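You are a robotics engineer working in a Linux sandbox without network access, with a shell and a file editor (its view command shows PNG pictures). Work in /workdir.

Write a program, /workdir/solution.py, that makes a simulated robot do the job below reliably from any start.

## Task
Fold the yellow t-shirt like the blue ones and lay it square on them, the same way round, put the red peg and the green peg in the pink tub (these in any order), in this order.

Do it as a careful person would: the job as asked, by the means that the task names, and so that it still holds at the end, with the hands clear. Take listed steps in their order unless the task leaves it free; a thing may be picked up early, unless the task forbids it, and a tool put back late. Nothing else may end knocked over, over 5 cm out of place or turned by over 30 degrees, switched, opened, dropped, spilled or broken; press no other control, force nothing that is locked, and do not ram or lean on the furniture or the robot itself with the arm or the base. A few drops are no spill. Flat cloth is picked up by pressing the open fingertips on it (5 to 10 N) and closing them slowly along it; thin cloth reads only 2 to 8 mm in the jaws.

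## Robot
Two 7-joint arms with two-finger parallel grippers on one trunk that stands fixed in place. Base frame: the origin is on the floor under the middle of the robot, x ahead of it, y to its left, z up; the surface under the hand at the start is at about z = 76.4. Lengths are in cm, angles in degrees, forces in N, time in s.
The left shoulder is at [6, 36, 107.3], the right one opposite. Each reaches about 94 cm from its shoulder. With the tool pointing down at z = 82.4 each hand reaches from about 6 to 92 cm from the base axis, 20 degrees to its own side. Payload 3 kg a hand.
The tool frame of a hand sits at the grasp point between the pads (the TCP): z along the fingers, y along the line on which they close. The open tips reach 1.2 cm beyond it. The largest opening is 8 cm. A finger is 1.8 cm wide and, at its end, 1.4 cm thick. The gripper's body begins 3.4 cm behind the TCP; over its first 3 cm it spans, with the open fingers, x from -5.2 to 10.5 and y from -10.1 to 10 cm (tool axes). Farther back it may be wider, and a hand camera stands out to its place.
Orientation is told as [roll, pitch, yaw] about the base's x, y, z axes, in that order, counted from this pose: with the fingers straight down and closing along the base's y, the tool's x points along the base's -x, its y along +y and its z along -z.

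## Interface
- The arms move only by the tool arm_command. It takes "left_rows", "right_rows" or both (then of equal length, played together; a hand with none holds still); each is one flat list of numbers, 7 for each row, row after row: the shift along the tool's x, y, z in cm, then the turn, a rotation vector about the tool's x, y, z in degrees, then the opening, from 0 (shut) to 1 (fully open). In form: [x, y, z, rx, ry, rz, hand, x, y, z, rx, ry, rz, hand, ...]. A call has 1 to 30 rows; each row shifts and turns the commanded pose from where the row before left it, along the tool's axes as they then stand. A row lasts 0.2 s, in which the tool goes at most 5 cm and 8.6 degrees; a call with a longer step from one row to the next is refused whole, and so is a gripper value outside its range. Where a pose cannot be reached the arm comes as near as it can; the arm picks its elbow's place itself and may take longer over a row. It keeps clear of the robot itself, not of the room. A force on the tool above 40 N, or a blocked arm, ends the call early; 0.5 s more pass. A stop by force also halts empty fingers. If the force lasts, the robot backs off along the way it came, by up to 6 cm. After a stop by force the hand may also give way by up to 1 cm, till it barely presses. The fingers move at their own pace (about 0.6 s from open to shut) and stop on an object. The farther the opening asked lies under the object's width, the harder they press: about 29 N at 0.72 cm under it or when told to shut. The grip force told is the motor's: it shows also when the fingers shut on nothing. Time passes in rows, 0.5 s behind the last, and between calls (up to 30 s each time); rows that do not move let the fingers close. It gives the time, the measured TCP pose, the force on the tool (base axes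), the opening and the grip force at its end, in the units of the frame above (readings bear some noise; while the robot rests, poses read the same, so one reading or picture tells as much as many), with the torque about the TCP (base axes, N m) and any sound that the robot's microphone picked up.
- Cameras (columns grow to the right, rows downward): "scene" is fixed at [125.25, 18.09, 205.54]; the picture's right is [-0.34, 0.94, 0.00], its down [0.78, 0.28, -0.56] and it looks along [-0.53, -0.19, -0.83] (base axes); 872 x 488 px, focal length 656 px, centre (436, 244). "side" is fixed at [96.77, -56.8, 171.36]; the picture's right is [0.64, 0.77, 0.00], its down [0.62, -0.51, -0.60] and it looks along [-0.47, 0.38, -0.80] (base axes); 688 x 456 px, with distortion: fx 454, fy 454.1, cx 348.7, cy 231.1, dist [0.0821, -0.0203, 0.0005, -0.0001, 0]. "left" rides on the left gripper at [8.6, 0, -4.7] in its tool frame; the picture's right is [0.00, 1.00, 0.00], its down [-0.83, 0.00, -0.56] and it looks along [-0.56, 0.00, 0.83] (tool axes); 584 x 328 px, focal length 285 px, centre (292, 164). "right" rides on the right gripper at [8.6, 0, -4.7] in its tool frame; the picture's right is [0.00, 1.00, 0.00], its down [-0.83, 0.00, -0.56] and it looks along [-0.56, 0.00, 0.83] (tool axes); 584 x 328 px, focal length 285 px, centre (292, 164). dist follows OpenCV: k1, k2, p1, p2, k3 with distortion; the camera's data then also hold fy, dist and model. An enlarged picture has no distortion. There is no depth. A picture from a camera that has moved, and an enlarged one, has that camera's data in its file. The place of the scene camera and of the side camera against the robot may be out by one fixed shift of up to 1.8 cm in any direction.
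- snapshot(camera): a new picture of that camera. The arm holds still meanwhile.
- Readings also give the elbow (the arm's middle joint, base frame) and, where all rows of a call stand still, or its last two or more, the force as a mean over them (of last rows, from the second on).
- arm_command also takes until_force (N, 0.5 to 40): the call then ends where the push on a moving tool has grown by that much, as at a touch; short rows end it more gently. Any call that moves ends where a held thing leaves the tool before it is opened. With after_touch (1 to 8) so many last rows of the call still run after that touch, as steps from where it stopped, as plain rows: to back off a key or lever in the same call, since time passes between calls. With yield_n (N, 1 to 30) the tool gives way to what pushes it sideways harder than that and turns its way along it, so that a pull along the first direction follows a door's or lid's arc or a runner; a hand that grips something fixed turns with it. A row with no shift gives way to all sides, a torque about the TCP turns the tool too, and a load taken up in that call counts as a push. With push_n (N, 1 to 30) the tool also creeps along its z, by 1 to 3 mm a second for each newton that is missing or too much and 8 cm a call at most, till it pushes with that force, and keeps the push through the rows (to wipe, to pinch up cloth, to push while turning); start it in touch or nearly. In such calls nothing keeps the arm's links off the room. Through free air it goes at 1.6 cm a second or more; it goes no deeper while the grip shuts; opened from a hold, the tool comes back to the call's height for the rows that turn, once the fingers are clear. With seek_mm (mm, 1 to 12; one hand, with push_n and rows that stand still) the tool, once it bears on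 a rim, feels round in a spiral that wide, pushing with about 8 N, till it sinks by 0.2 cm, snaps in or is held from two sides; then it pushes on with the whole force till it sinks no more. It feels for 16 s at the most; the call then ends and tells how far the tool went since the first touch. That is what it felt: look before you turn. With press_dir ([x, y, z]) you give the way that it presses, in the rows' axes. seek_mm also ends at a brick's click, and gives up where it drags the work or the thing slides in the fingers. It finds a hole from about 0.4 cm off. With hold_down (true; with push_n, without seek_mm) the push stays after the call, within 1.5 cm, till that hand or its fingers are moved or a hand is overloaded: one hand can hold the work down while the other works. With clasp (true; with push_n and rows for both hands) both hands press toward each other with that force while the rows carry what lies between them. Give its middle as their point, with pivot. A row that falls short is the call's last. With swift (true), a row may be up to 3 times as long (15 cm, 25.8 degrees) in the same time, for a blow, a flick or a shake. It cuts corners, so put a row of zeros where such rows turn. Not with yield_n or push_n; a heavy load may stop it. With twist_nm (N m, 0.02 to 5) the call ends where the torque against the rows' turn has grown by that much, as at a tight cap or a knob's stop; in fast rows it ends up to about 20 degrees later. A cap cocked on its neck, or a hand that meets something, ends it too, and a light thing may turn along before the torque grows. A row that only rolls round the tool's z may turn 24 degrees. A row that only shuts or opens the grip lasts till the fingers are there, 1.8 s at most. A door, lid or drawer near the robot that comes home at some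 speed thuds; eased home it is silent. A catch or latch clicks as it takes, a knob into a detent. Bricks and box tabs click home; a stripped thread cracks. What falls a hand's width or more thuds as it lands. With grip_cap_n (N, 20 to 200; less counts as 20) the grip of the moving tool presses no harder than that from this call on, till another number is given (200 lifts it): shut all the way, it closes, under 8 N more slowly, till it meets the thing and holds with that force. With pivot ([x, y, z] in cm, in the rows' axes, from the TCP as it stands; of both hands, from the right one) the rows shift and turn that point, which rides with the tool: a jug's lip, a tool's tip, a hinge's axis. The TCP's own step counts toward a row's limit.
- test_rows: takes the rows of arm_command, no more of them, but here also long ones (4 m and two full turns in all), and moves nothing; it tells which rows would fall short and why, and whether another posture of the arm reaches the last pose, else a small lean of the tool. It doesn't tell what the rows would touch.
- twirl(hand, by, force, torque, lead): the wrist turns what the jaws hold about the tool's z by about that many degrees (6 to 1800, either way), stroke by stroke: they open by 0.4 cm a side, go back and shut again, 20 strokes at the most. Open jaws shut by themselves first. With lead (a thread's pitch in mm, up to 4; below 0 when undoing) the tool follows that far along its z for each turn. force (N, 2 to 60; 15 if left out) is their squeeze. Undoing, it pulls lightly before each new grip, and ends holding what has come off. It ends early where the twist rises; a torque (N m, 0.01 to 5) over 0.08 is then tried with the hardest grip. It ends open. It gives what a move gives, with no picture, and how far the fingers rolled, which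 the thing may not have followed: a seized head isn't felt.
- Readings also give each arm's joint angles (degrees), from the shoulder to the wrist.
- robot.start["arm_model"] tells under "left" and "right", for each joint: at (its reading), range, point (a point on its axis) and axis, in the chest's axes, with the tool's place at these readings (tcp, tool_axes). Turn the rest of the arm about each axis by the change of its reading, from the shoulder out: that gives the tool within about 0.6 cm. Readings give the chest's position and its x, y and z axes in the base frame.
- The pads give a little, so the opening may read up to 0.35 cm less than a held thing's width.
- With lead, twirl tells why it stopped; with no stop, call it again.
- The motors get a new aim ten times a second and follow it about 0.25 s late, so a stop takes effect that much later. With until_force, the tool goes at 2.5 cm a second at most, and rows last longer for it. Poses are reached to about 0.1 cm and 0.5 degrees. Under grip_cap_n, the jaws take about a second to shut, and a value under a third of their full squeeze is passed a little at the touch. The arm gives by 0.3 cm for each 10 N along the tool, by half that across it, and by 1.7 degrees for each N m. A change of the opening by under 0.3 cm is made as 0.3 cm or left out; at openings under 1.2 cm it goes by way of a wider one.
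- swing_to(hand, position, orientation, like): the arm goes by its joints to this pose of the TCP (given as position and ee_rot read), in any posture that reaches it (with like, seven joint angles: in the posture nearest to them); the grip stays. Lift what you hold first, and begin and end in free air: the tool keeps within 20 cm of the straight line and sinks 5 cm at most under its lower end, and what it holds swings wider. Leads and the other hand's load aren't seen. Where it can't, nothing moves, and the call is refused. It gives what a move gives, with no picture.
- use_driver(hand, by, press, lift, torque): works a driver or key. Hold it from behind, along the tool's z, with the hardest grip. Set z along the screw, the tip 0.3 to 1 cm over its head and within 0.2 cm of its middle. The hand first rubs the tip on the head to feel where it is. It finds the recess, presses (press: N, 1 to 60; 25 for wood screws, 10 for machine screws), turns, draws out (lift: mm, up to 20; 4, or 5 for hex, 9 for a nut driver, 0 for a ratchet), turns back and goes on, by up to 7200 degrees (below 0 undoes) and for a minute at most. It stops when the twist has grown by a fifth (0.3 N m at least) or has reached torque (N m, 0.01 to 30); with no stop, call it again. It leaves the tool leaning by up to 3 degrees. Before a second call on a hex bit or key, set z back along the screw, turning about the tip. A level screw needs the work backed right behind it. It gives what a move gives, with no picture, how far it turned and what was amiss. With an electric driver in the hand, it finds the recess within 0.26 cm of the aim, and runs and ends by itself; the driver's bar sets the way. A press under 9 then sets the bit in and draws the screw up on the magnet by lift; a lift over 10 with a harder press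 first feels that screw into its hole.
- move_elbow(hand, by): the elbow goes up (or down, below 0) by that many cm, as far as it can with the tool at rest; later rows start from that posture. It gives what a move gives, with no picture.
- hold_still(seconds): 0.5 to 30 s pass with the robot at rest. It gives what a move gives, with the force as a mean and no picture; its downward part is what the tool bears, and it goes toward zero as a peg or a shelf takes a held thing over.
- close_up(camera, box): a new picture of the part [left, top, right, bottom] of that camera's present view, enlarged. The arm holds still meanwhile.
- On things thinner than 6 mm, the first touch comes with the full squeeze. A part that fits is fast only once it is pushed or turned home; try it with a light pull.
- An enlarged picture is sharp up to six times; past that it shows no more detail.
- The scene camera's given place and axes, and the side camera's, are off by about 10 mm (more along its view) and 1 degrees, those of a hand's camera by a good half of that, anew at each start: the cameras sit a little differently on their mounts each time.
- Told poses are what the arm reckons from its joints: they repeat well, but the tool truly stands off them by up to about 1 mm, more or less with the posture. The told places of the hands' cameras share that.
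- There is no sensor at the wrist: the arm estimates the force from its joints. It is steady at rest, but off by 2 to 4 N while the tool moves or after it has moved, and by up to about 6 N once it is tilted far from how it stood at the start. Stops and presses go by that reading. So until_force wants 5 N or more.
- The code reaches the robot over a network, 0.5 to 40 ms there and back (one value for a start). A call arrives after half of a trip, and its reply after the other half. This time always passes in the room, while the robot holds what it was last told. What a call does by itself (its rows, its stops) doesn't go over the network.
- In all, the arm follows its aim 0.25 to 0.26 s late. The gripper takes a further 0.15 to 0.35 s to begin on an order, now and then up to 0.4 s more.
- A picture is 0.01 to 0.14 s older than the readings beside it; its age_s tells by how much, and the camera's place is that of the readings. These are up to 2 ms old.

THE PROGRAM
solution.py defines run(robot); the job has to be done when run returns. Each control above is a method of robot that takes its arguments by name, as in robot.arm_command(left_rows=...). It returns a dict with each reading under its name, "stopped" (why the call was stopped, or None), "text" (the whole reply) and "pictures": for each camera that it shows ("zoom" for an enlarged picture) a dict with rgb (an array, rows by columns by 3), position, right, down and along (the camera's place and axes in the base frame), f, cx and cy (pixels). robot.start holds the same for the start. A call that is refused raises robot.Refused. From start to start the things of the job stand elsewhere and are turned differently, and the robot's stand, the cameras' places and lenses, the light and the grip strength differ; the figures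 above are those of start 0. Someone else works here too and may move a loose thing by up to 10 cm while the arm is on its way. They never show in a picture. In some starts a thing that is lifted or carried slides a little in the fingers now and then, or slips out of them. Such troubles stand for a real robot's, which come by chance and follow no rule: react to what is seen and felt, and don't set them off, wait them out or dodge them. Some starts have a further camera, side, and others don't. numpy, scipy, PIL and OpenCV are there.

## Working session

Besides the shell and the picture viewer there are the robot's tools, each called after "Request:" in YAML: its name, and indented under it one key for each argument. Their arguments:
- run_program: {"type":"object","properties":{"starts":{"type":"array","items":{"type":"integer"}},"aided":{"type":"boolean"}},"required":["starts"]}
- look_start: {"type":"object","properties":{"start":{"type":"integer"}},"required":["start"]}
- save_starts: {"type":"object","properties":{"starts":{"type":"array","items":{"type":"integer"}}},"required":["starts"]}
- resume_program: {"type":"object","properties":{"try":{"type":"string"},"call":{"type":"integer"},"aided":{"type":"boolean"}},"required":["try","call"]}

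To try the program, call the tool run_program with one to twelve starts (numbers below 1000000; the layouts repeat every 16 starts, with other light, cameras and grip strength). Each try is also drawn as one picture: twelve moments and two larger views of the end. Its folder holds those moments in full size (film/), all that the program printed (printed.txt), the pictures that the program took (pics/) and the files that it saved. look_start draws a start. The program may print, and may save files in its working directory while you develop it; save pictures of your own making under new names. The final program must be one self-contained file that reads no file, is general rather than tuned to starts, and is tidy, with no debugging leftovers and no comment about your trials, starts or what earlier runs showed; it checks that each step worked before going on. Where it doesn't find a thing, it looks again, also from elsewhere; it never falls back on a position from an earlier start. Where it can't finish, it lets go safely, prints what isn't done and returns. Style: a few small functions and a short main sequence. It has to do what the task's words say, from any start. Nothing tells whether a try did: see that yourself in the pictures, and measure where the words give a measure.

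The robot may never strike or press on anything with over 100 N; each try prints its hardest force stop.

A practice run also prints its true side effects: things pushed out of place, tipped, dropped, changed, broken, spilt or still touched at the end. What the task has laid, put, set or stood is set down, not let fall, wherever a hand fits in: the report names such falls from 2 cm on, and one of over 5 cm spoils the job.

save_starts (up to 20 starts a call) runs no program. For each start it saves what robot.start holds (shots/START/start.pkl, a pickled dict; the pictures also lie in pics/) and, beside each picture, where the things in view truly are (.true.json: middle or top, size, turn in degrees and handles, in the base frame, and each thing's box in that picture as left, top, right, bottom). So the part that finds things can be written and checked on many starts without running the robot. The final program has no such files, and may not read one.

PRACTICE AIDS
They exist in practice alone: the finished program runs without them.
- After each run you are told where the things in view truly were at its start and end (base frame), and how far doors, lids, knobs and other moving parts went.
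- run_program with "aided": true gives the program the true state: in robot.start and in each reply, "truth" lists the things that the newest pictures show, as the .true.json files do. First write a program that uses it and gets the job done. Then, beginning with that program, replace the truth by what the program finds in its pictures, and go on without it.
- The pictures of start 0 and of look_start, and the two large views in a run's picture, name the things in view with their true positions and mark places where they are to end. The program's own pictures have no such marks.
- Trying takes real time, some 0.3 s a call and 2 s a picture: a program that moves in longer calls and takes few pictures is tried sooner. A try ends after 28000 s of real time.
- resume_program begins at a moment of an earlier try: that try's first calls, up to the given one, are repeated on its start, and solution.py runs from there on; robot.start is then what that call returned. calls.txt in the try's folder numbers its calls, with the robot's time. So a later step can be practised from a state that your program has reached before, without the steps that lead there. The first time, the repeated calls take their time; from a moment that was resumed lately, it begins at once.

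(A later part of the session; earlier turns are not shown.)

View /workdir/runs/025_start76/film.png

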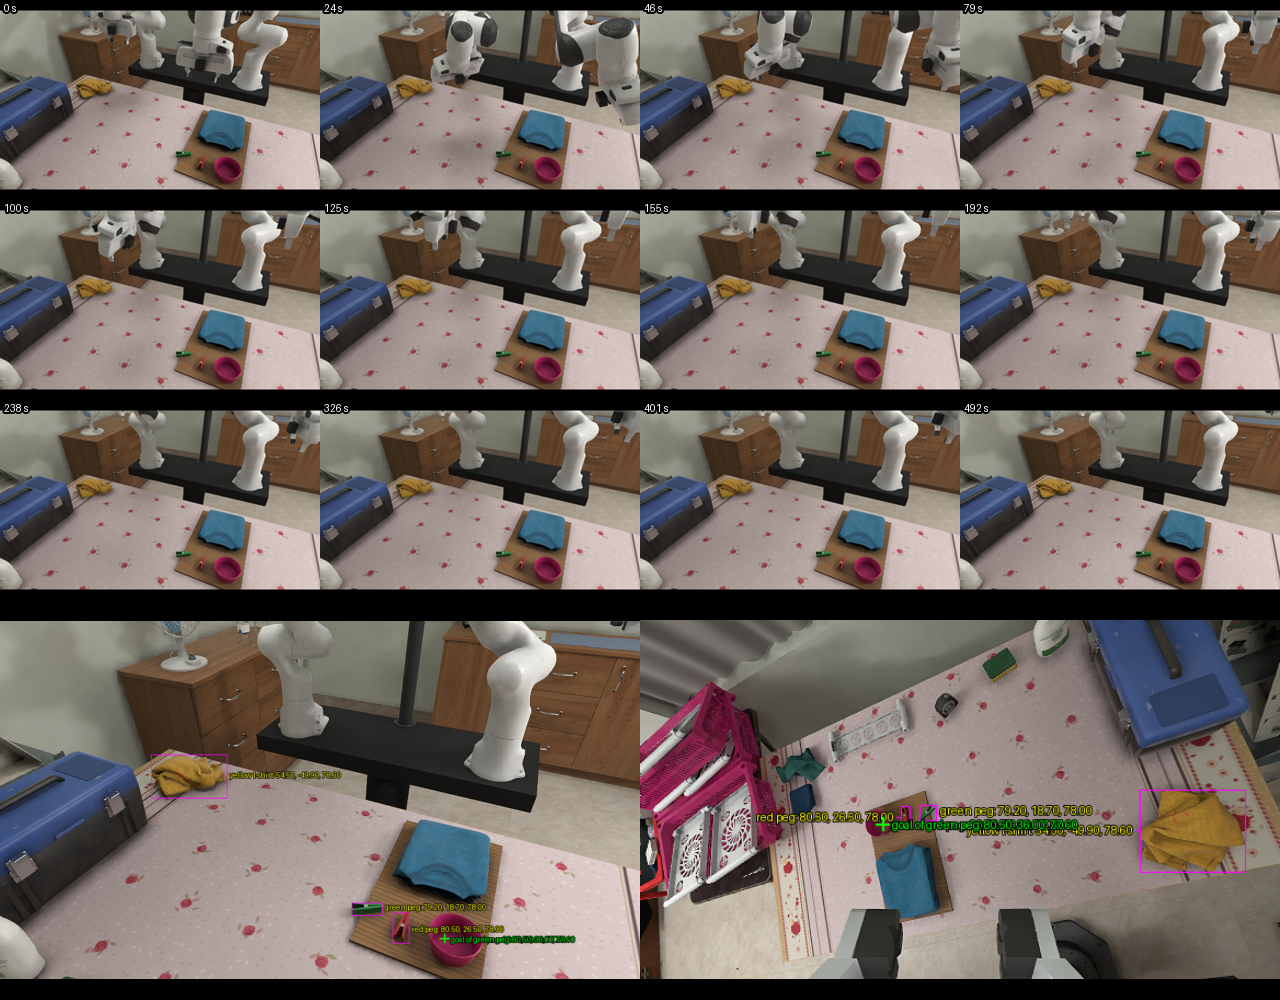

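```bash
cd /workdir; cat src/a_base.py
```

```text
"""Fold the yellow t-shirt onto the blue pile, then put the two pegs into the pink tub.

Lengths are in cm, angles in degrees, heights above the table. A pose is
[x, y, z, yaw, lean x, lean y]; the lean is the way the fingers point off the vertical.
A leg maps hands to poses and may also give the "grip" (cm) and the "step" (cm a row).
"""
import re
from contextlib import suppress
from itertools import combinations, islice, product

import cv2
import numpy as np
from numpy.linalg import norm
from scipy import ndimage
from scipy.optimize import least_squares
from scipy.spatial.transform import Rotation
import sys; sys.path.insert(0, "/workdir"); import dev  # dev

HANDS = ("left", "right")
SIDE = {"left": 1, "right": -1}
SHOULDER = {hand: np.array([6.0, 36.0 * SIDE[hand], 107.3]) for hand in HANDS}
CAMERA = np.array([8.6, 0, -4.7])
TABLE = 76.4
TIP = 1.2
PILE_HEIGHT, PILE_WIDTH = 5.0, 18.8
TUB_RIM, TUB_FLOOR = 4.9, 1.2
BLUE = (196, 16, 0.33)  # hue, its spread, least saturation
PEGS = {"red peg": (2, 13, 0.42), "green peg": (128, 32, 0.24)}
# Points on the underside of the gripper's body, in tool axes.
BODY = np.array([(x, y, -3.4) for x in np.linspace(-5.2, 10.5, 12) for y in np.linspace(-10.1, 10.1, 15)
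                 if x < 5.2 or abs(y) < 5] + [(7 * np.cos(a), 7 * np.sin(a), -13) for a in np.arange(0, 6.2, 0.4)])

# Pictures are redrawn as plan views on this grid; things out of sight are sought from the lookouts.
CELL = 0.25
ORIGIN = np.array([10.0, -110.0])
GRID = ORIGIN + CELL * np.stack(np.mgrid[:380, :800], -1)
LOOKOUTS = ((55, -20), (55, 35), (50, -65), (72, -30), (72, 30))


class Trouble(Exception):
    """A step did not work out."""


# ---------------------------------------------------------------- geometry

def unit(v):
    return np.asarray(v, float) / (norm(v) + 1e-9)


def heading(v):
    return np.degrees(np.arctan2(v[1], v[0]))


def toward(angle):
    return np.array([np.cos(np.radians(angle)), np.sin(np.radians(angle))])


def wrap(angle, period=360):
    return (angle + period / 2) % period - period / 2


def pose(xy, height, yaw, lean=(0, 0)):
    return np.array([xy[0], xy[1], TABLE + height, yaw, *lean], float)


def raised(p, height):
    return pose(p, height, p[3], p[4:])


def tilt(lean):
    return Rotation.from_rotvec([lean[1], -lean[0], 0], degrees=True).as_matrix()


def axes(p):
    return tilt(p[4:]) @ Rotation.from_euler("z", p[3], degrees=True).as_matrix() @ np.diag([-1.0, 1.0, -1.0])


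def drawn_back(p, rise):
    """The pose moved back along the fingers until it is so much higher."""
    fingers = axes(p)[:, 2]
    return p + [*(fingers * rise / fingers[2]), 0, 0, 0]


def bearing(hand, xy):
    return heading(xy[:2] - SHOULDER[hand][:2])


def mid_yaw(hand, xy):
    """The yaw at which the wrist is in the middle of its range."""
    return bearing(hand, xy) - 45 * SIDE[hand]


def easy_yaw(hand, xy, yaw):
    return mid_yaw(hand, xy) + wrap(yaw - mid_yaw(hand, xy))


def by_distance(xy):
    return sorted(HANDS, key=lambda hand: norm(xy[:2] - SHOULDER[hand][:2]))


def stretch(hand, p):
    """Distance from the shoulder to the wrist."""
    fingers = axes(p)[:, 2]
    flange = p[:3] - SHOULDER[hand] - 21 * fingers
    return norm(flange - 8.8 * unit(flange - (flange @ fingers) * fingers))


def eased(hand, p, level_jaws=False):
    """The pose turned and leant just so far that the arm is neither twisted, stretched nor cramped."""
    twist = p[3] - mid_yaw(hand, p)
    p = p - [0, 0, 0, np.sign(twist) * np.clip(abs(twist) - 150, 0, 30), 0, 0]
    out = toward(bearing(hand, p))
    if level_jaws:
        out = toward(p[3]) * np.sign(toward(p[3]) @ out)
    out = out if stretch(hand, p) > 45 else -out
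    for lean in range(0, 19 if level_jaws else 61, 2):
        leant = p + [0, 0, 0, 0, *(lean * out)]
        if 24 < stretch(hand, leant) < 69:
            break
    return leant


def parked(hand):
    return pose((36, 50 * SIDE[hand]), 36, -70 * SIDE[hand])


def view_pose(hand, xy, height, turn=0, lean=29):
    """The pose that puts the hand's camera over xy; at the usual lean it looks straight down."""
    yaw = np.clip((turn - 180) * SIDE[hand], mid_yaw(hand, xy) - 135, mid_yaw(hand, xy) + 135)
    p = pose(xy, height, yaw, -lean * toward(yaw))
    p[:3] -= axes(p) @ CAMERA
    return p


# ---------------------------------------------------------------- arms

def flat(rows):
    return {hand + "_rows": np.ravel(hand_rows).tolist() for hand, hand_rows in rows.items()}


class Arms:
    """Moves the hands through legs and takes pictures with their cameras."""

    def __init__(self, robot):
        self.robot, self.state = robot, robot.start
        self.grip = {hand: 8.0 for hand in HANDS}
        self.mount = {hand: np.zeros(6) for hand in HANDS}

    def opening(self, hand):
        return self.state[hand + "_opening"]

    def pose(self, hand):
        turn = Rotation.from_euler("xyz", self.state[hand + "_ee_rot"], degrees=True).as_matrix()
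        lean = -unit(turn[:2, 2]) * np.degrees(np.arccos(min(1, turn[2, 2])))
        position = np.array(self.state[hand + "_position"])
        wrist = bearing(hand, position) + SIDE[hand] * self.state[hand + "_joint angles"][6]
        return np.array([*position, wrist + wrap(heading((tilt(lean).T @ turn)[:, 0]) - wrist), *lean])

    def waypoints(self, legs, coarse=False):
        """The legs cut into pieces of one command row each."""
        now, points = {hand: self.pose(hand) for hand in HANDS if any(hand in leg for leg in legs)}, []
        for leg in legs:
            way = {hand: leg.get(hand, now[hand]) - now[hand] for hand in now}
            step, turn = (400, 90) if coarse else (leg.get("step", 4.8), 7.8)
            count = 1 + int(max(max(norm(d[:3]) / step, norm(d[3:]) / turn) for d in way.values()))
            for _ in range(count):
                now = {hand: now[hand] + way[hand] / count for hand in now}
                points.append({**leg, **now})
        return points

    def rows(self, points):
        rows = {hand: [] for hand in HANDS if hand in points[0]}
        for hand in rows:
            a, grip = self.pose(hand), self.grip[hand]
            for point in points:
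                b, grip = point[hand], point.get("grip", grip)
                twist = Rotation.from_matrix(axes(a).T @ axes(b)).as_rotvec(degrees=True)
                rows[hand].append([*(axes(a).T @ (b - a)[:3]), *twist, grip / 8])
                a = b
        return rows

    def reaches(self, legs):
        try:
            return "short" not in self.robot.test_rows(**flat(self.rows(self.waypoints(legs, coarse=True))))["text"]
        except self.robot.Refused:
            return False

    def send(self, rows, **options):
        """Play the rows; tells whether they ran without a stop."""
        try:
            self.state = self.robot.arm_command(**flat(rows), **options)
        except self.robot.Refused as refusal:
            raise Trouble(f"a move was refused: {refusal}") from refusal
        self.grip.update({hand: 8 * rows[hand][-1][-1] for hand in rows})
        return not self.state["stopped"]

    def move(self, legs):
        """Go through the legs, passing over a few rows that fall short; tells whether the hands arrived."""
        points, shortfalls = self.waypoints(legs), 0
        goal = points[-1]
        while points and shortfalls < 6 and self.send(self.rows(points[:30])):
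            short = re.search(r"out of reach\D*(\d+)", self.state["text"])
            shortfalls += bool(short)
            points = self.waypoints(points[int(short[1]) if short else 30:])
        return all(norm((self.pose(hand) - goal[hand])[:3]) < 2 for hand in HANDS if hand in goal)

    def follow(self, legs):
        if not self.move(legs):
            raise Trouble(self.state["stopped"] or "a pose was out of reach")

    def touch(self, hand, goal):
        """Go slowly toward the goal until the hand meets something, then ease off."""
        if not self.send(self.rows(self.waypoints([{hand: goal, "step": 0.3}])), until_force=5):
            self.move([{hand: drawn_back(self.pose(hand), 0.35)}])

    def jaws(self, hands, opening):
        self.send({hand: [[0] * 6 + [opening / 8]] for hand in hands})

    def release(self, hands, opening):
        """Open the jaws and draw them back along the fingers."""
        self.jaws(hands, opening)
        self.move([{**{hand: eased(hand, drawn_back(self.pose(hand), 7)) for hand in hands}, "step": 2.5}])

    def wound_up(self, hand):
        shoulder, _, upper_arm = self.state[hand + "_joint angles"][:3]
        return abs(shoulder - bearing(hand, self.pose(hand))) > 80 or abs(upper_arm) > 95

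    def unwind(self, hands):
        """Swing arms whose shoulders have flipped over back into their usual posture, high above the table."""
        here = {hand: self.pose(hand) for hand in hands}
        if any(map(self.wound_up, hands)):
            dev.log("   UNWIND", [(hand, self.state[hand + "_joint angles"][:3]) for hand in hands if self.wound_up(hand)])  # dev
            self.move([{hand: eased(hand, raised(p, 32)) for hand, p in here.items()}])
            for hand in filter(self.wound_up, hands):
                usual = [bearing(hand, here[hand]), 10, 0, *self.state[hand + "_joint angles"][3:]]
                with suppress(self.robot.Refused):
                    self.state = self.robot.swing_to(hand=hand, position=self.state[hand + "_position"],
                                                     orientation=self.state[hand + "_ee_rot"], like=usual)
            self.move([here])

    def rise(self):
        return {hand: raised(self.pose(hand), max(16, self.pose(hand)[2] - TABLE)) for hand in HANDS}

    def picture(self, hand):
        """A new picture of the hand's camera, with the open fingers blacked out."""
        picture = corrected(self.robot.snapshot(camera=hand)["pictures"][hand], self.mount[hand])
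        rgb, p = np.maximum(picture["rgb"], 1), self.pose(hand)
        for side in (1, -1):
            finger = np.array(list(product((-1.5, 1.7), (3.3 * side, 6.6 * side), (-2, 1.8))))
            outline = cv2.convexHull(project(picture, p[:3] + finger @ axes(p).T).astype(np.int32))
            cv2.fillConvexPoly(rgb, outline, (0, 0, 0))
        return {**picture, "rgb": rgb}

    def look(self, xy, height):
        xy = np.clip(xy, (42, -75), (84, 70))
        hand, other = by_distance(xy)
        self.move([self.rise(), {hand: view_pose(hand, xy, height), other: parked(other), "grip": 8}])
        return self.picture(hand)


# ---------------------------------------------------------------- pictures

def lifted(xy, height):
    return np.insert(np.asarray(xy, float), 2, TABLE + height, axis=-1)


def project(picture, points):
    rays = points - picture["position"]
    scale = picture["f"] / np.maximum(rays @ picture["along"], 1e-3)
    return np.stack([picture["cx"] + scale * (rays @ picture["right"]),
                     picture["cy"] + scale * (rays @ picture["down"])], -1)


def on_table(picture, pixels):
    slopes = (pixels - (picture["cx"], picture["cy"])) / picture["f"]
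    rays = picture["along"] + slopes @ np.array([picture["right"], picture["down"]])
    return picture["position"] + rays * (TABLE - picture["position"][2]) / rays[:, 2:]


def plan_view(picture, height):
    """The picture drawn on GRID at that height; black where nothing is seen."""
    pixels = project(picture, lifted(GRID, height)).astype(np.float32) - 0.5
    return cv2.remap(picture["rgb"], pixels[..., 0], pixels[..., 1], cv2.INTER_LINEAR)


def hsv(rgb):
    smooth = cv2.GaussianBlur(rgb, (0, 0), 0.8).astype(np.float32) / 255
    return np.moveaxis(cv2.cvtColor(smooth, cv2.COLOR_RGB2HSV), -1, 0)


def morph(mask, operation, radius):
    size = 2 * round(radius / CELL) + 1
    disc = cv2.getStructuringElement(cv2.MORPH_ELLIPSE, (size, size))
    return cv2.morphologyEx(mask.astype(np.uint8), operation, disc) > 0


def blobs(mask, least):
    """The connected parts of at least so many square cm, largest first."""
    _, labels, stats, _ = cv2.connectedComponentsWithStats(mask.astype(np.uint8))
    order = 1 + np.argsort(-stats[1:, 4])
    return [labels == label for label in order if stats[label, 4] * CELL ** 2 >= least]


def largest(mask, least):
    parts = blobs(morph(mask, cv2.MORPH_OPEN, CELL), least)
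    return ndimage.binary_fill_holes(parts[0]) if parts else np.zeros_like(mask)


def convex(mask):
    hull = cv2.convexHull(cv2.findNonZero(mask.astype(np.uint8)))
    return cv2.fillConvexPoly(np.zeros(mask.shape, np.uint8), hull, 1) > 0


def coloured(rgb, hue, spread, saturation):
    h, s, v = hsv(rgb)
    return (abs(wrap(h - hue)) < spread) & (s > saturation) & (v > 0.08)


def yellow(rgb):
    h, s, v = hsv(rgb)
    return largest((h > 31) & (h < 58) & (s * h / 60 / (1.001 - s) > 0.85) & (v > 0.1), 40)


def blue(rgb):
    return largest(coloured(rgb, *BLUE), 120)


def pink(rgb):
    return largest(coloured(rgb, 334, 15, 0.6), 25)


def peg(rgb, name, near):
    """The peg-shaped patch of this peg's colour that lies nearest to a place."""
    mask = coloured(rgb, *PEGS[name]) & ~morph(pink(rgb), cv2.MORPH_DILATE, 0.5) & (norm(GRID - near, axis=-1) < 25)
    parts = blobs(morph(mask, cv2.MORPH_CLOSE, 0.5), 3)
    parts = [part for part in parts if 4.5 < rectangle(part)[2] < 7.8 and rectangle(part)[3] < 3.4]
    return min(parts, key=lambda part: norm(centre(part) - near), default=np.zeros_like(mask))


def centre(mask):
    return GRID[mask].mean(0)


def rectangle(mask):
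    """Middle, heading of the long side, length and width of the tightest rectangle."""
    middle, sides, angle = cv2.minAreaRect(GRID[mask].astype(np.float32))
    return np.array(middle), wrap(angle + 90 * (sides[1] > sides[0]), 180), max(sides) + CELL, min(sides) + CELL


def depth(mask):
    """Distance from the mask's edge, positive inside."""
    inside = mask.astype(np.uint8)
    cells = cv2.distanceTransform(inside, cv2.DIST_L2, 5) - cv2.distanceTransform(1 - inside, cv2.DIST_L2, 5)
    return CELL * (cells - 0.5 * np.sign(cells))


def sample(field, points):
    cells = (np.atleast_2d(points)[:, :2] - ORIGIN) / CELL
    return ndimage.map_coordinates(field, cells.T, order=1, mode="nearest")


def find(arms, name, detect, guess, distance=58, height=0.3):
    """Plan view and mask of a thing seen whole and from nearly above; searches if it is not at the guess."""
    for spot, camera_height in [(guess, distance), (guess, 50)] + [(spot, 58) for spot in LOOKOUTS]:
        for _ in range(3):
            rgb = plan_view(arms.look(spot, camera_height), height)
            mask = detect(rgb)
            if not mask.any():
                break
            whole = rgb[morph(mask, cv2.MORPH_DILATE, 0.75)].any(axis=1).all()
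            if whole and camera_height == distance and norm(centre(mask) - spot) < distance / 3:
                return rgb, mask
            dev.show("cut", rgb, mask)  # dev
            spot, camera_height = centre(mask), distance
    raise Trouble(f"the {name} was not found")


# ---------------------------------------------------------------- camera mounts

def corrected(picture, mount):
    """The picture with its camera shifted and turned by the error of its mount."""
    told = np.column_stack([picture["right"], picture["down"], picture["along"]])
    right, down, along = (told @ Rotation.from_rotvec(mount[3:], degrees=True).as_matrix()).T
    return {**picture, "position": picture["position"] + told @ mount[:3], "right": right, "down": down, "along": along}


def table_pattern(picture):
    rgb = plan_view(picture, 0)
    grey = np.log(rgb[..., 1].astype(np.float32) + 8)
    _, s, v = hsv(rgb)
    bare = morph((s < 0.33) & (v > 0.25), cv2.MORPH_CLOSE, 2) & rgb.any(axis=2)
    return cv2.GaussianBlur(grey, (0, 0), 1) - cv2.GaussianBlur(grey, (0, 0), 5), morph(bare, cv2.MORPH_ERODE, 3)


def ties(first, second):
    """Pixels in two pictures that show the same spots of the table."""
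    (a, bare_a), (b, bare_b), spots = table_pattern(first), table_pattern(second), []
    corners = cv2.goodFeaturesToTrack(a, 70, 0.003, 12, mask=(bare_a & bare_b).astype(np.uint8))
    for c, r in [] if corners is None else corners[:, 0].astype(int):
        window = b[r - 21:r + 22, c - 21:c + 22]
        if window.shape == (43, 43):
            fit = cv2.matchTemplate(window, a[r - 9:r + 10, c - 9:c + 10], cv2.TM_CCOEFF_NORMED)
            _, score, _, best = cv2.minMaxLoc(cv2.resize(fit, None, fx=5, fy=5, interpolation=cv2.INTER_CUBIC))
            if score > 0.7:
                spots.append((GRID[r, c], GRID[r, c] + CELL * ((np.array(best[::-1]) - 2) / 5 - 12)))
    spots = lifted(np.reshape(spots, (-1, 2, 2)), 0)
    return project(first, spots[:, 0]), project(second, spots[:, 1])


def mount_error(pictures):
    """The mount error that makes the table's pattern agree in all the pictures."""
    pairs = [(a, b, *ties(a, b)) for a, b in combinations(pictures, 2)]

    def misfit(mount):
        errors = [project(corrected(b, mount), on_table(corrected(a, mount), here)) - there for a, b, here, there in pairs]
        return np.append(0.5 * mount, np.vstack(errors))

    rough = least_squares(misfit, np.zeros(6), loss="soft_l1", f_scale=0.6).x
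    dev.log("calib", rough.round(2).tolist(), len(misfit(rough)) // 2, np.median(abs(misfit(rough))))  # dev
    return least_squares(misfit, rough, loss="cauchy", f_scale=0.6).x


def calibrate(arms, spots):
    """Look at a bare spot of the table with each hand from four sides, and note the mount errors."""
    pictures = {hand: [] for hand in spots}
    for height, turn, lean in ((60, 0, 29), (32, 20, 30), (26, 70, 4), (32, 130, 30)):
        back = height * np.tan(np.radians(29 - lean))
        arms.move([{hand: view_pose(hand, spot - back * toward((turn - 180) * SIDE[hand]), height, turn, lean)
                    for hand, spot in spots.items()}])
        for hand in spots:
            pictures[hand].append(arms.picture(hand))
    arms.mount.update({hand: mount_error(pictures[hand]) for hand in spots})
```

```bash
cd /workdir; cat src/b_room.py
```

```text
# ---------------------------------------------------------------- the table

class Room:
    """What stands on the table, and the free lane beside the board in which the shirt is handled."""

    def __init__(self):
        self.heights, self.pegs, self.held = {}, {}, []
        self.near = self.lane = self.left = self.tub = self.pile = None
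        self.last_peg = 25

    def note(self, name, mask, height, margin=0.5):
        self.heights[name] = height * morph(mask, cv2.MORPH_DILATE, margin).astype(np.float32)

    def height(self, points, but=()):
        return np.max([sample(field, points) for name, field in self.heights.items() if name not in but], axis=0)

    def clearance(self, p, but=()):
        """How far the gripper's body is above what lies under it."""
        points = p[:3] + BODY @ axes(p).T
        return np.min(points[:, 2] - TABLE - self.height(points, but))

    def bare(self, xy, radius):
        return self.height([xy + radius * toward(angle) for angle in range(0, 360, 20)]).max() < 0.1

    def allows(self, hand, path):
        """Whether the path suits the arm's range and keeps the gripper off the things on the table."""
        bad = [(k, round(p[3] - mid_yaw(hand, p)), round(stretch(hand, p)), round(float(self.clearance(p)), 1), p[:2].round().tolist()) for k, p in enumerate(path) if abs(p[3] - mid_yaw(hand, p)) > 155 or not 22.3 < stretch(hand, p) < 71.5 or self.clearance(p) < 0.5]; dev.why += [(hand[0], *bad[0])] if bad else []  # dev
        return (all(abs(p[3] - mid_yaw(hand, p)) < 155 and 22.3 < stretch(hand, p) < 71.5 for p in path)
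                and all(self.clearance(p) > 0.5 for a, b in zip(path, path[1:]) for p in np.linspace(a, b, 6)))


def large_things(rgb):
    """Masks of all that is large and darker or more colourful than the tablecloth, except the shirt."""
    h, s, v = hsv(rgb)
    seen = morph(rgb.any(axis=2), cv2.MORPH_ERODE, 0.5)
    shirt = morph(yellow(rgb) & (h > 34), cv2.MORPH_DILATE, 1)
    other = ((s > 0.38) | (v < 0.5 * np.median(v[seen]))) & seen & ~shirt
    return blobs(morph(morph(other, cv2.MORPH_CLOSE, 0.5), cv2.MORPH_OPEN, 2.5), 30)


def survey(arms, room):
    """Find the pile, calibrate the hand cameras and map the table."""
    _, pile = find(arms, "blue pile", blue, (52, 20), height=PILE_HEIGHT)
    room.pile = centre(pile)
    calibrate(arms, {"left": room.pile + (6, 30), "right": room.pile + (6, -42)})
    room.note("pile", pile, PILE_HEIGHT + 0.3)
    tall, board = np.zeros_like(pile), pile.copy()
    for shift in ((10, -8), (24, -52)):
        picture = arms.look(room.pile + shift, 58)
        rgb = plan_view(picture, 0.8)
        for part in large_things(rgb):
            ahead, aside = centre(part) - room.pile
            if -5 < ahead < 30 and abs(aside) < 15:
                board |= part
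            elif ahead > 5 and aside < -60:
                tall |= (GRID[..., 0] > GRID[part][:, 0].min()) & (GRID[..., 1] < GRID[part][:, 1].max())
        for name in PEGS:
            mask = peg(rgb, name, room.pile + (20, -5))
            if name not in room.pegs and mask.any():
                room.pegs[name] = centre(mask)
                room.note(name, mask, 2.4)
        if room.tub is None and pink(rgb).any():
            room.tub = centre(pink(rgb))
            room.note("tub", pink(plan_view(picture, TUB_RIM)), TUB_RIM)
        dev.show("survey", rgb, tall | board, whole=True)  # dev
    room.note("board", convex(board), 0.8)
    room.note("tall", tall, 22, 1.5)
    room.near = GRID[board][:, 0].min() - 3
    room.left = GRID[board][:, 1].min()
    right = GRID[tall][:, 1].max(initial=-200)
    room.lane = min(max(room.left - np.clip(27 + room.left / 5, 24.5, 28), right + 31.5), room.left - 24.5)
    dev.log("room", room.pile, room.near, room.left, right, room.lane, list(room.heights))  # dev


def route(hand, spot, onward=(), hover=1):
    """A path down to the spot from above, and on through further poses."""
    return [eased(hand, drawn_back(spot, 11)), drawn_back(spot, hover), spot] + [eased(hand, p) for p in onward]


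def legs_of(paths):
    return [dict(zip(paths, poses)) for poses in zip(*paths.values())]


def choose(arms, room, options):
    """For each hand the first of its optional paths that is clear and in reach, or None; idle hands park."""
    fitting = [list(islice((path for path in paths if room.allows(hand, path)), 4)) for hand, paths in options.items()]
    for ranks in sorted(product(*(range(len(paths)) for paths in fitting)), key=sum):
        paths = {hand: fits[rank] for hand, fits, rank in zip(options, fitting, ranks)}
        first, *others = legs_of(paths)
        if arms.reaches([arms.rise(), {**{hand: parked(hand) for hand in HANDS}, **first}, *others]):
            dev.log("   plan", ranks, [(h[0], p[2].round().tolist(), p[-1].round().tolist()) for h, p in paths.items()]); dev.why.clear()  # dev
            return paths
    dev.log("   no plan", list(map(len, fitting)), [list(dict.fromkeys(str(w) for w in dev.why if w[0] == h[0]))[:3] for h, f in zip(options, fitting) if not f]); dev.why.clear()  # dev
    return None


def approach(arms, paths, gap):
    """Bring the open fingers to just over the spots of the paths."""
    above, over = legs_of(paths)[:2]
    arms.follow([arms.rise(), {**{hand: parked(hand) for hand in HANDS}, **above, "grip": gap}])
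    arms.unwind(paths)
    arms.follow([over])
```

```bash
cd /workdir; cat src/c_shirt.py
```

```text
# ---------------------------------------------------------------- the shirt's shape
# Shirt coordinates are (across from the middle, down from the neck). A lie is
# (x, y, heading of the collar, side), where side tells which half counts as positive across.

HALF = np.array([(0, 1.6), (2.7, 1.3), (5.2, 0.1), (14.1, 4), (25.1, 9.7), (20.3, 17.9), (16.1, 17.2), (16, 42.7), (0, 42.7)])
OUTLINE = np.vstack([HALF, HALF[-2:0:-1] * (-1, 1)])
RIM = np.vstack([np.linspace(a, b, int(norm(b - a)), endpoint=False) for a, b in zip(OUTLINE, np.roll(OUTLINE, -1, 0))])
SLEEVE, PRINT = HALF[4], (0.8, 16)
SIDE_FOLD, CROSS_FOLD = 8.3, 22.3  # fold lines, from the middle and from the neck
BITE, DEEP_BITE = 3.4, 4.5  # jaw openings with which a pinch begins
PATIENCE = 2700  # seconds after which the shirt is given up


def shirt_axes(lie):
    return np.array([lie[3] * toward(lie[2] + 90), -toward(lie[2])])


def placed(points, lie):
    return lie[:2] + np.asarray(points, float) @ shirt_axes(lie)


def local(points, lie):
    return (points - lie[:2]) @ shirt_axes(lie).T


def side_kernel(side, step, reach):
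    """Weights that reward cloth just inside, and bare table just outside, the outline of one side."""
    down, across = step * np.mgrid[-reach:reach + 1, -reach:reach + 1]
    shape = np.zeros(down.shape, np.uint8)
    cv2.fillPoly(shape, [np.round(((OUTLINE - (0, 20)) / step + reach) * 16).astype(np.int32)], 1, shift=4)
    inside = step * (ndimage.distance_transform_edt(shape) - ndimage.distance_transform_edt(1 - shape))
    weights = np.select([inside > 2.5, inside > 0, inside > -2.5], [0.15, 1, -1]) * (down < 14) * (side * across < 6)
    return (weights / np.where(weights > 0, weights[weights > 0].sum(), -weights[weights < 0].sum())).astype(np.float32)


def match_side(mask, side):
    """Score and lie of the best fit of collar, shoulder, sleeve and seam of one side."""
    corner = np.maximum(np.argwhere(mask).min(0) - 40, 0)
    end = np.argwhere(mask).max(0) + 40
    small = mask[corner[0]:end[0]:2, corner[1]:end[1]:2].astype(np.float32)
    kernel, fits = side_kernel(side, 2 * CELL, 64), []
    for angle in range(0, 360, 4):
        turned = cv2.warpAffine(kernel, cv2.getRotationMatrix2D((64, 64), angle + 180, 1), kernel.shape)
        _, score, _, best = cv2.minMaxLoc(cv2.filter2D(small, -1, turned, borderType=cv2.BORDER_CONSTANT))
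        neck = ORIGIN + CELL * (corner + 2 * np.array(best[::-1])) + 20 * toward(angle)
        fits.append((score, *neck, angle))
    score, *start = max(fits)
    field, rim = depth(mask), RIM[RIM[:, 0] > -5]
    best = least_squares(lambda s: sample(field, placed(rim, np.append(s, side))), start, loss="cauchy", f_scale=0.7, diff_step=1e-4)
    return score, np.append(best.x, side)


class Shirt:
    """One look at the shirt."""

    def __init__(self, arms, guess, on_pile=False):
        self.rgb, self.mask = find(arms, "yellow t-shirt", yellow, guess, *((45, PILE_HEIGHT + 1) if on_pile else ()))
        self.field, self.centre = depth(self.mask), centre(self.mask)
        self.margin = 2.5 if on_pile else 0

    def sides(self):
        """Scores and lies of both sides, the better first; the side nearer the robot is favoured."""
        fits = [match_side(self.mask, side) for side in (1, -1)]
        dev.log("   sides", [(round(s, 2), lie.round(1).tolist(), round(float(self.misfit(lie)), 1), self.print_offset(lie).round(1).tolist()) for s, lie in fits])  # dev
        return sorted(fits, key=lambda fit: 0.04 * shirt_axes(fit[1])[0, 0] - fit[0])

    def misfit(self, lie):
        """How far neck, shoulder, seam and hem of this side are from lying flat."""
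        rim = RIM[(RIM[:, 0] > -4) & (RIM[:, 0] < 16.4) & ((RIM[:, 1] < 6) | (RIM[:, 1] > 22))]
        return np.sort(abs(sample(self.field, placed(rim, lie))))[-4]

    def print_offset(self, lie):
        """How far the print on the chest is from its place, across and (halved) down; far off if it does not show."""
        ring = largest(coloured(self.rgb, 8, 14, 0.5) & self.mask, 3)
        if not ring.any():
            return np.full(2, 99.0)
        middle, _ = cv2.minEnclosingCircle(GRID[ring].astype(np.float32))
        return (local(np.array(middle), lie) - PRINT) / (1, 2)

    def edges(self, lie, downs):
        """The left and the right edge, as distances across, at so many cm down from the neck."""
        across, down = local(GRID[self.mask], lie).T
        return np.array([(across[row].max(initial=-99), across[row].min(initial=99)) for row in (abs(down - d) < 1 for d in downs)])

    def strip_lie(self, collar):
        """The lie of the shirt as a long strip whose collar points roughly that way."""
        points = GRID[self.mask] - self.centre
        collar += wrap(heading(np.linalg.eigh(points.T @ points)[1][:, 1]) - collar, 180)
        return np.array([*(self.centre + (points @ toward(collar)).max() * toward(collar)), collar, 1])

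    def tips(self):
        hull = cv2.convexHull(GRID[self.mask].astype(np.float32))
        return cv2.approxPolyDP(hull, 1.5, True)[:, 0].astype(float)

    def free_tip(self, origins):
        """The tip that is both far from the origins and sharp."""
        def freedom(tip):
            return norm(tip - origins, axis=1).min() - 0.25 * CELL ** 2 * np.sum(norm(GRID[self.mask] - tip, axis=1) < 6)

        return max(self.tips(), key=freedom)

    def pinch_point(self, target, yaw, bite=BITE):
        """The point nearest the target at which both fingertips come down on cloth."""
        points, jaw = GRID[self.mask][::2], (bite / 2 + 0.5) * toward(yaw + 90)
        room = np.min([sample(self.field, points + jaw), sample(self.field, points - jaw), sample(self.field, points) - 1.3], axis=0)
        lack = self.margin - room
        return points[np.argmin(norm(points - target, axis=1) + 3 * np.maximum(0, lack + 0.4) + 10 * np.maximum(0, lack))]


# ---------------------------------------------------------------- handling cloth

def pinch(arms, spots, bite):
    """Press the open fingertips on the cloth and close them slowly along it."""
    for closing in (7, 11):
        gaps = [bite] * 9 + [*np.linspace(bite, 0, closing + 1)]
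        if not arms.send({hand: [[0, 0, 0.02 * (gap < bite), 0, 0, 0, gap / 8] for gap in gaps] for hand in spots}, push_n=8):
            arms.jaws(spots, 0)
        spots = {hand: p for hand, p in spots.items() if not 0.1 <= arms.opening(hand) < 2.5}
        if not spots:
            return
        dev.log("   PINCH MISSED", list(spots))  # dev
        bite += 1
        over = {hand: drawn_back(p, 1.5) for hand, p in spots.items()}
        arms.follow([over, {**over, "grip": bite}])
    raise Trouble("a pinch took no cloth")


def move_cloth(arms, room, choices, steps, bite):
    """Pinch the cloth, carry it along the first workable choice of paths and let go; tells whether there was one."""
    paths = next(filter(None, (choose(arms, room, options) for options in choices)), None)
    if paths:
        approach(arms, paths, bite)
        spots, *onward = legs_of(paths)[2:]
        pinch(arms, spots, bite)
        arms.follow([{**leg, "step": step} for leg, step in zip(onward, steps)])
        arms.release(paths, 3.2)
        room.held = [path[-1][:2] for path in paths.values()]
    return bool(paths)


def trail(arms, room, shirt, tip):
    """Lift the shirt by one tip until it hangs free and lay it out across the lane."""
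    dev.show("trail", shirt.rgb, shirt.mask, pts=[tip])  # dev
    end = np.array([max(room.near + 13, 39), room.left - 10])
    heap = np.clip(900 / (shirt.mask.sum() * CELL ** 2) - 1, 0, 1.5)

    def paths(hand):
        for turn, end_yaw in product((0, 180, 45, -45, 90, -90), (90, -90)):
            yaw = easy_yaw(hand, tip, heading(shirt.centre - tip) + turn)
            point = shirt.pinch_point(tip, yaw)
            spot = eased(hand, pose(point, room.height(point)[0] + heap + 1.5, yaw), True)
            yield route(hand, spot, [raised(spot, 30), pose(end - (0, 53), 53, end_yaw), pose(end, 3.5, end_yaw)])

    return move_cloth(arms, room, ({hand: paths(hand)} for hand in ("right", "left")), [4.8] * 3, BITE)


def hang(arms, room, points, span, profile, places, bite, lift=14, skews=(0,), aparts=((0, 0), (-8, -8), (10, 10))):
    """Pinch the shirt at a left and a right point and take it, hanging between the hands, through the profile.

    The profile lists (ahead, slant, height, slack taken up, step) from a place: the middle and the heading of the held line.
    The hands may lean apart, by one angle for the pinch and by another in the air. Tells whether a place was in reach.
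    """
    held = heading(points[0] - points[1])

    def paths(hand, middle, line):
        point = points[HANDS.index(hand)]
        first = [*np.mean(points, axis=0), 0, lift, norm(points[0] - points[1]), 0]
        rest = [[*(middle + ahead * toward(line - 90)), wrap(line - held) + slant, height, span + taut, 1]
                for ahead, slant, height, taut, _ in profile]
        stations = [*np.linspace(first, rest[0], 5), *rest[1:]]
        for skew, flip, (apart, in_air) in product(skews, (0, 180) if span > 25 else (0,), aparts):
            yaw = easy_yaw(hand, point, held + 180 * (hand == "left") + flip + skew)
            spot = eased(hand, pose(point, 1.5, yaw, apart * (1 - flip / 90) * toward(yaw)), True)
            onward = []
            for x, y, turn, height, width, share in stations:
                out = SIDE[hand] * toward(held + turn)
                onward.append(pose((x, y) + out * width / 2, height, yaw + turn - skew * share, -in_air * out))
            yield route(hand, spot, onward)

    choices = ({hand: paths(hand, *place) for hand in HANDS} for place in places)
    return move_cloth(arms, room, choices, [4.8] * 4 + [step for *_, step in profile], bite)


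def lay_out(arms, room, points, drop, span, bite):
    """Hold the shirt taut by two points and lay it down moving away from the robot; tells whether it could."""
    profile = [(3 - drop, 0, drop + 3, 2.5, 4.8), (-10 - drop, 0, drop + 2, 2.5, 2.5), (5 - drop, 0, drop - 7, 2.5, 3),
               (-3, 0, 4, 2.5, 3.5), (0, 0, 2.6, 0.7, 2)]
    places = [(np.array([min(max(room.near, 26) + drop + ahead, 72 + ahead), room.lane + shift]), line)
              for ahead, line, shift in product((7, 3), (90, 102, 78, 114, 66), (0, -2.5, -5))]
    places = [(middle, line) for middle, line in places if room.bare(middle + span / 2 * toward(line), 4.5)]
    return hang(arms, room, sorted(points, key=lambda point: -point[1]), span, profile, places, bite, skews=(0, 25, -25, 50, -50))


# ---------------------------------------------------------------- spreading

def hold_tips(arms, room, shirt, least):
    """Spread the shirt by the two tips farthest apart, other than those it was last held by."""
    for a, b in sorted(combinations(shirt.tips(), 2), key=lambda pair: -norm(pair[0] - pair[1]))[:6]:
        if norm(a - b) > least and not all(any(norm(tip - old) < 9 for old in room.held) for tip in (a, b)):
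            points = [shirt.pinch_point(tip, heading(a - b)) for tip in (a, b)]
            dev.show("tips", shirt.rgb, shirt.mask, pts=points)  # dev
            if lay_out(arms, room, points, 30, norm(points[0] - points[1]) - 1, BITE):
                return True
    return False


def hold_side(arms, room, shirt, lie):
    """Spread the shirt by a shoulder and the hem corner of the same side, which turns it over."""
    corner = min(shirt.tips(), key=lambda tip: norm(local(tip, lie) - (18, 46)))
    for shoulder in ((12, 5.3), (9, 4), (5.5, 2.8)):
        points = [shirt.pinch_point(target, lie[2], DEEP_BITE) for target in (placed(shoulder, lie), corner)]
        dev.show("side", shirt.rgb, shirt.mask, [placed(OUTLINE, lie)], points)  # dev
        if lay_out(arms, room, points, 25.5 + shoulder[0], max(norm(points[0] - points[1]), 30), DEEP_BITE):
            return True
    return False


def shake_out(arms, room, shirt, tip):
    """Trail the shirt by that tip, or by the nearest one in reach."""
    if not any(trail(arms, room, shirt, other) for other in sorted(shirt.tips(), key=lambda other: norm(other - tip))):
        raise Trouble("the t-shirt is out of reach")


def lane_middle(room):
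    return np.array([max(room.near, 26) + 23, room.lane])


def slack(arms):
    """How much the checks are relaxed once the shirt has taken long."""
    return np.clip((arms.state["t"] - 600) / 2000, 0, 0.8)


def spread(arms, room, guess, restart):
    """Work the shirt until it lies face up, collar to the left, with its near side flat; gives that lie.

    Trailing brings two opposite corners to the ends, holding those shows one side, and holding that side flattens it.
    """
    trails = turnovers = 0
    while arms.state["t"] < PATIENCE:
        if dev.late(): break  # dev
        shirt, guess = Shirt(arms, guess), lane_middle(room)
        if room.height(shirt.centre)[0] > 3:
            shirt = Shirt(arms, shirt.centre, on_pile=True)
        score, lie = shirt.sides()[0]
        offset = norm(shirt.print_offset(lie))
        face_up = score > 0.72 and shirt.misfit(lie) < 2.2 and offset < 7 and shirt_axes(lie)[0, 0] < 0
        if abs(shirt.centre[1] - room.lane) > 22:
            tip = min(shirt.tips(), key=lambda tip: abs(tip[1] - room.lane))
        elif restart:
            tip = shirt.tips()[restart % len(shirt.tips())]
        elif face_up and lie[3] > 0 and offset < 2.2 + slack(arms):
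            dev.show("first", shirt.rgb, shirt.mask, [placed(OUTLINE, lie)])  # dev
            return lie
        elif face_up or score > 0.65 and (lie[3] < 0 or turnovers > 3):
            tip, trails = placed(SLEEVE, lie), 2
        elif score > 0.65 and hold_side(arms, room, shirt, lie) or hold_tips(arms, room, shirt, (44, 44, 38, 34)[min(trails, 3)]):
            trails, turnovers = 0, turnovers + 1
            continue
        else:
            tip = shirt.free_tip(room.held or [shirt.centre])
        shake_out(arms, room, shirt, tip)
        trails, turnovers, restart = trails + 1, 0, 0
    raise Trouble("the t-shirt would not lie flat")


# ---------------------------------------------------------------- folding

def fold_sides(arms, room, lie):
    """Hang the shirt from one fold line, lay its lower side down and the body back over it; gives place and heading."""
    points = placed([(SIDE_FOLD + 0.35, 4.3), (SIDE_FOLD + 0.35, 40.3)], lie)
    profile = [(1.7, -4.5, 38.5, 2.5, 4.8), (-4.3, -4.5, 37.5, 2.5, 2), (19, -4.5, 19, 2.5, 2.5),
               (7, 0, 6.5, 2.5, 2), (1, 0, 3.4, 2.5, 1.5), (0, 0, 2.6, 0.7, 1.5)]
    places = [(lane_middle(room) + (ahead, shift) - SIDE_FOLD * toward(line - 90), line)
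              for line, ahead, shift in product((60, 72, 84), (0, 4, -4), (0, 2, -3))]
    if not hang(arms, room, points, norm(points[0] - points[1]), profile, places, DEEP_BITE):
        raise Trouble("the side folds are out of reach")
    collar = heading(room.held[0] - room.held[1])
    return np.mean(room.held, axis=0) + SIDE_FOLD * toward(collar - 90), collar


def find_pile(arms, room):
    """The lie that the shirt is to have on the pile."""
    _, pile = find(arms, "blue pile", blue, room.pile, 45, PILE_HEIGHT)
    room.note("pile", pile, PILE_HEIGHT + 0.3)
    room.pile, long_side, _, _ = rectangle(pile)
    facing = wrap(long_side, 90)
    dev.log("   pile", rectangle(pile))  # dev
    return np.array([*(room.pile + CROSS_FOLD / 2 * toward(facing)), facing, 1])


def check_strip(arms, guess, collar):
    """Make sure that the side folds are straight and even; gives the two points at which to take the strip."""
    shirt = Shirt(arms, guess)
    lie = shirt.strip_lie(collar)
    edges = shirt.edges(lie, (6, 13, CROSS_FOLD, 31, 39))
    points = placed([(across, CROSS_FOLD) for across in edges[2] + (-2.3, 2.3)], lie)
    dev.log("   strip", lie, edges.T.round(1).tolist(), "print", shirt.print_offset(lie), "len", rectangle(shirt.mask)[2])  # dev
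    dev.show("strip", shirt.rgb, shirt.mask, pts=points)  # dev
    if max(abs(edges - (SIDE_FOLD, -SIDE_FOLD)).max(), norm(shirt.print_offset(lie)) - 0.3) > 1.6 + slack(arms):
        raise Trouble("the side folds came out crooked")
    return points


def fold_onto_pile(arms, room, points, lie):
    """Lift the strip by its middle, so that it hangs doubled, and lay it on the pile collar first."""
    top = PILE_HEIGHT + CROSS_FOLD
    profile = [(CROSS_FOLD - 4, 0, top + 2, 0.8, 3), (CROSS_FOLD, 0, top, 0.8, 0.8),
               (2.5, 0, PILE_HEIGHT + 4.2, 0.8, 2), (0, 0, PILE_HEIGHT + 3, 0.3, 1)]
    place = (placed((0, CROSS_FOLD - 1.5), lie), lie[2] + 90)
    if not hang(arms, room, points, norm(points[0] - points[1]), profile, [place], 5.5, top + 2, aparts=((14, 22), (19, 24), (19, 30))):
        raise Trouble("the pile is out of reach")


def overhang(arms, lie, side):
    """How far the shirt reaches out from the pile's middle, seen aslant from one side so that a dangling end shows."""
    rgb = plan_view(arms.look(placed((18 * side, CROSS_FOLD / 2), lie), 45), PILE_HEIGHT + 1)
    dev.show("aslant", rgb, yellow(rgb))  # dev
    return (side * local(GRID[yellow(rgb)], lie)[:, 0]).max(initial=0)


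def check_stack(arms, room, lie):
    """Make sure that the shirt covers the pile squarely, collar in the middle, with nothing sticking out."""
    shirt = Shirt(arms, room.pile, on_pile=True)
    edges, down = shirt.edges(lie, range(5, 21, 2)) * (1, -1), local(GRID[shirt.mask], lie)[:, 1]
    sides = np.median(edges, axis=0)
    reach = np.array([overhang(arms, lie, side) for side in (1, -1)])
    errors = [*abs(edges - PILE_WIDTH / 2).ravel(), abs(down.min()), abs(down.max() - CROSS_FOLD - 0.3),
              PILE_WIDTH - sides.sum() - 0.3, np.maximum(reach, edges.max(0)).sum() - PILE_WIDTH - 0.4,
              *(reach - PILE_WIDTH / 2), *(reach - sides + 0.4), norm(shirt.print_offset(lie) - ((sides[0] - sides[1]) / 2, 0.5))]
    uncovered = coloured(shirt.rgb, *BLUE) & (shirt.field < -2.3 - slack(arms)) & (shirt.field > -8)
    dev.log("   stacked", edges.T.round(1).tolist(), "down", down.min().round(1), down.max().round(1), "print", shirt.print_offset(lie), "reach", reach, "blue", uncovered.sum() / 16, "worst", max(errors).round(1), np.argmax(errors))  # dev
    dev.show("stacked", shirt.rgb, shirt.mask)  # dev
    if max(errors) > 1.8 + slack(arms) or blobs(uncovered, 4):
        raise Trouble("the t-shirt does not lie neatly on the pile")
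    room.note("pile", shirt.mask, PILE_HEIGHT + 4)


def fold_shirt(arms, room):
    """Spread, fold and stack the shirt; where a step fails, start over."""
    guess = lane_middle(room) - (0, 35)
    for attempt in range(15):
        try:
            strip = fold_sides(arms, room, spread(arms, room, guess, attempt))
            goal = find_pile(arms, room)
            fold_onto_pile(arms, room, check_strip(arms, *strip), goal)
            return check_stack(arms, room, goal)
        except Trouble:
            dev.log("TROUBLE", sys.exc_info()[1])  # dev
            if dev.late(): break  # dev
            if arms.state["t"] > PATIENCE:
                raise
            let_go(arms, room)
            guess, room.held = lane_middle(room), []
    raise Trouble("the t-shirt would not fold neatly onto the pile")
```

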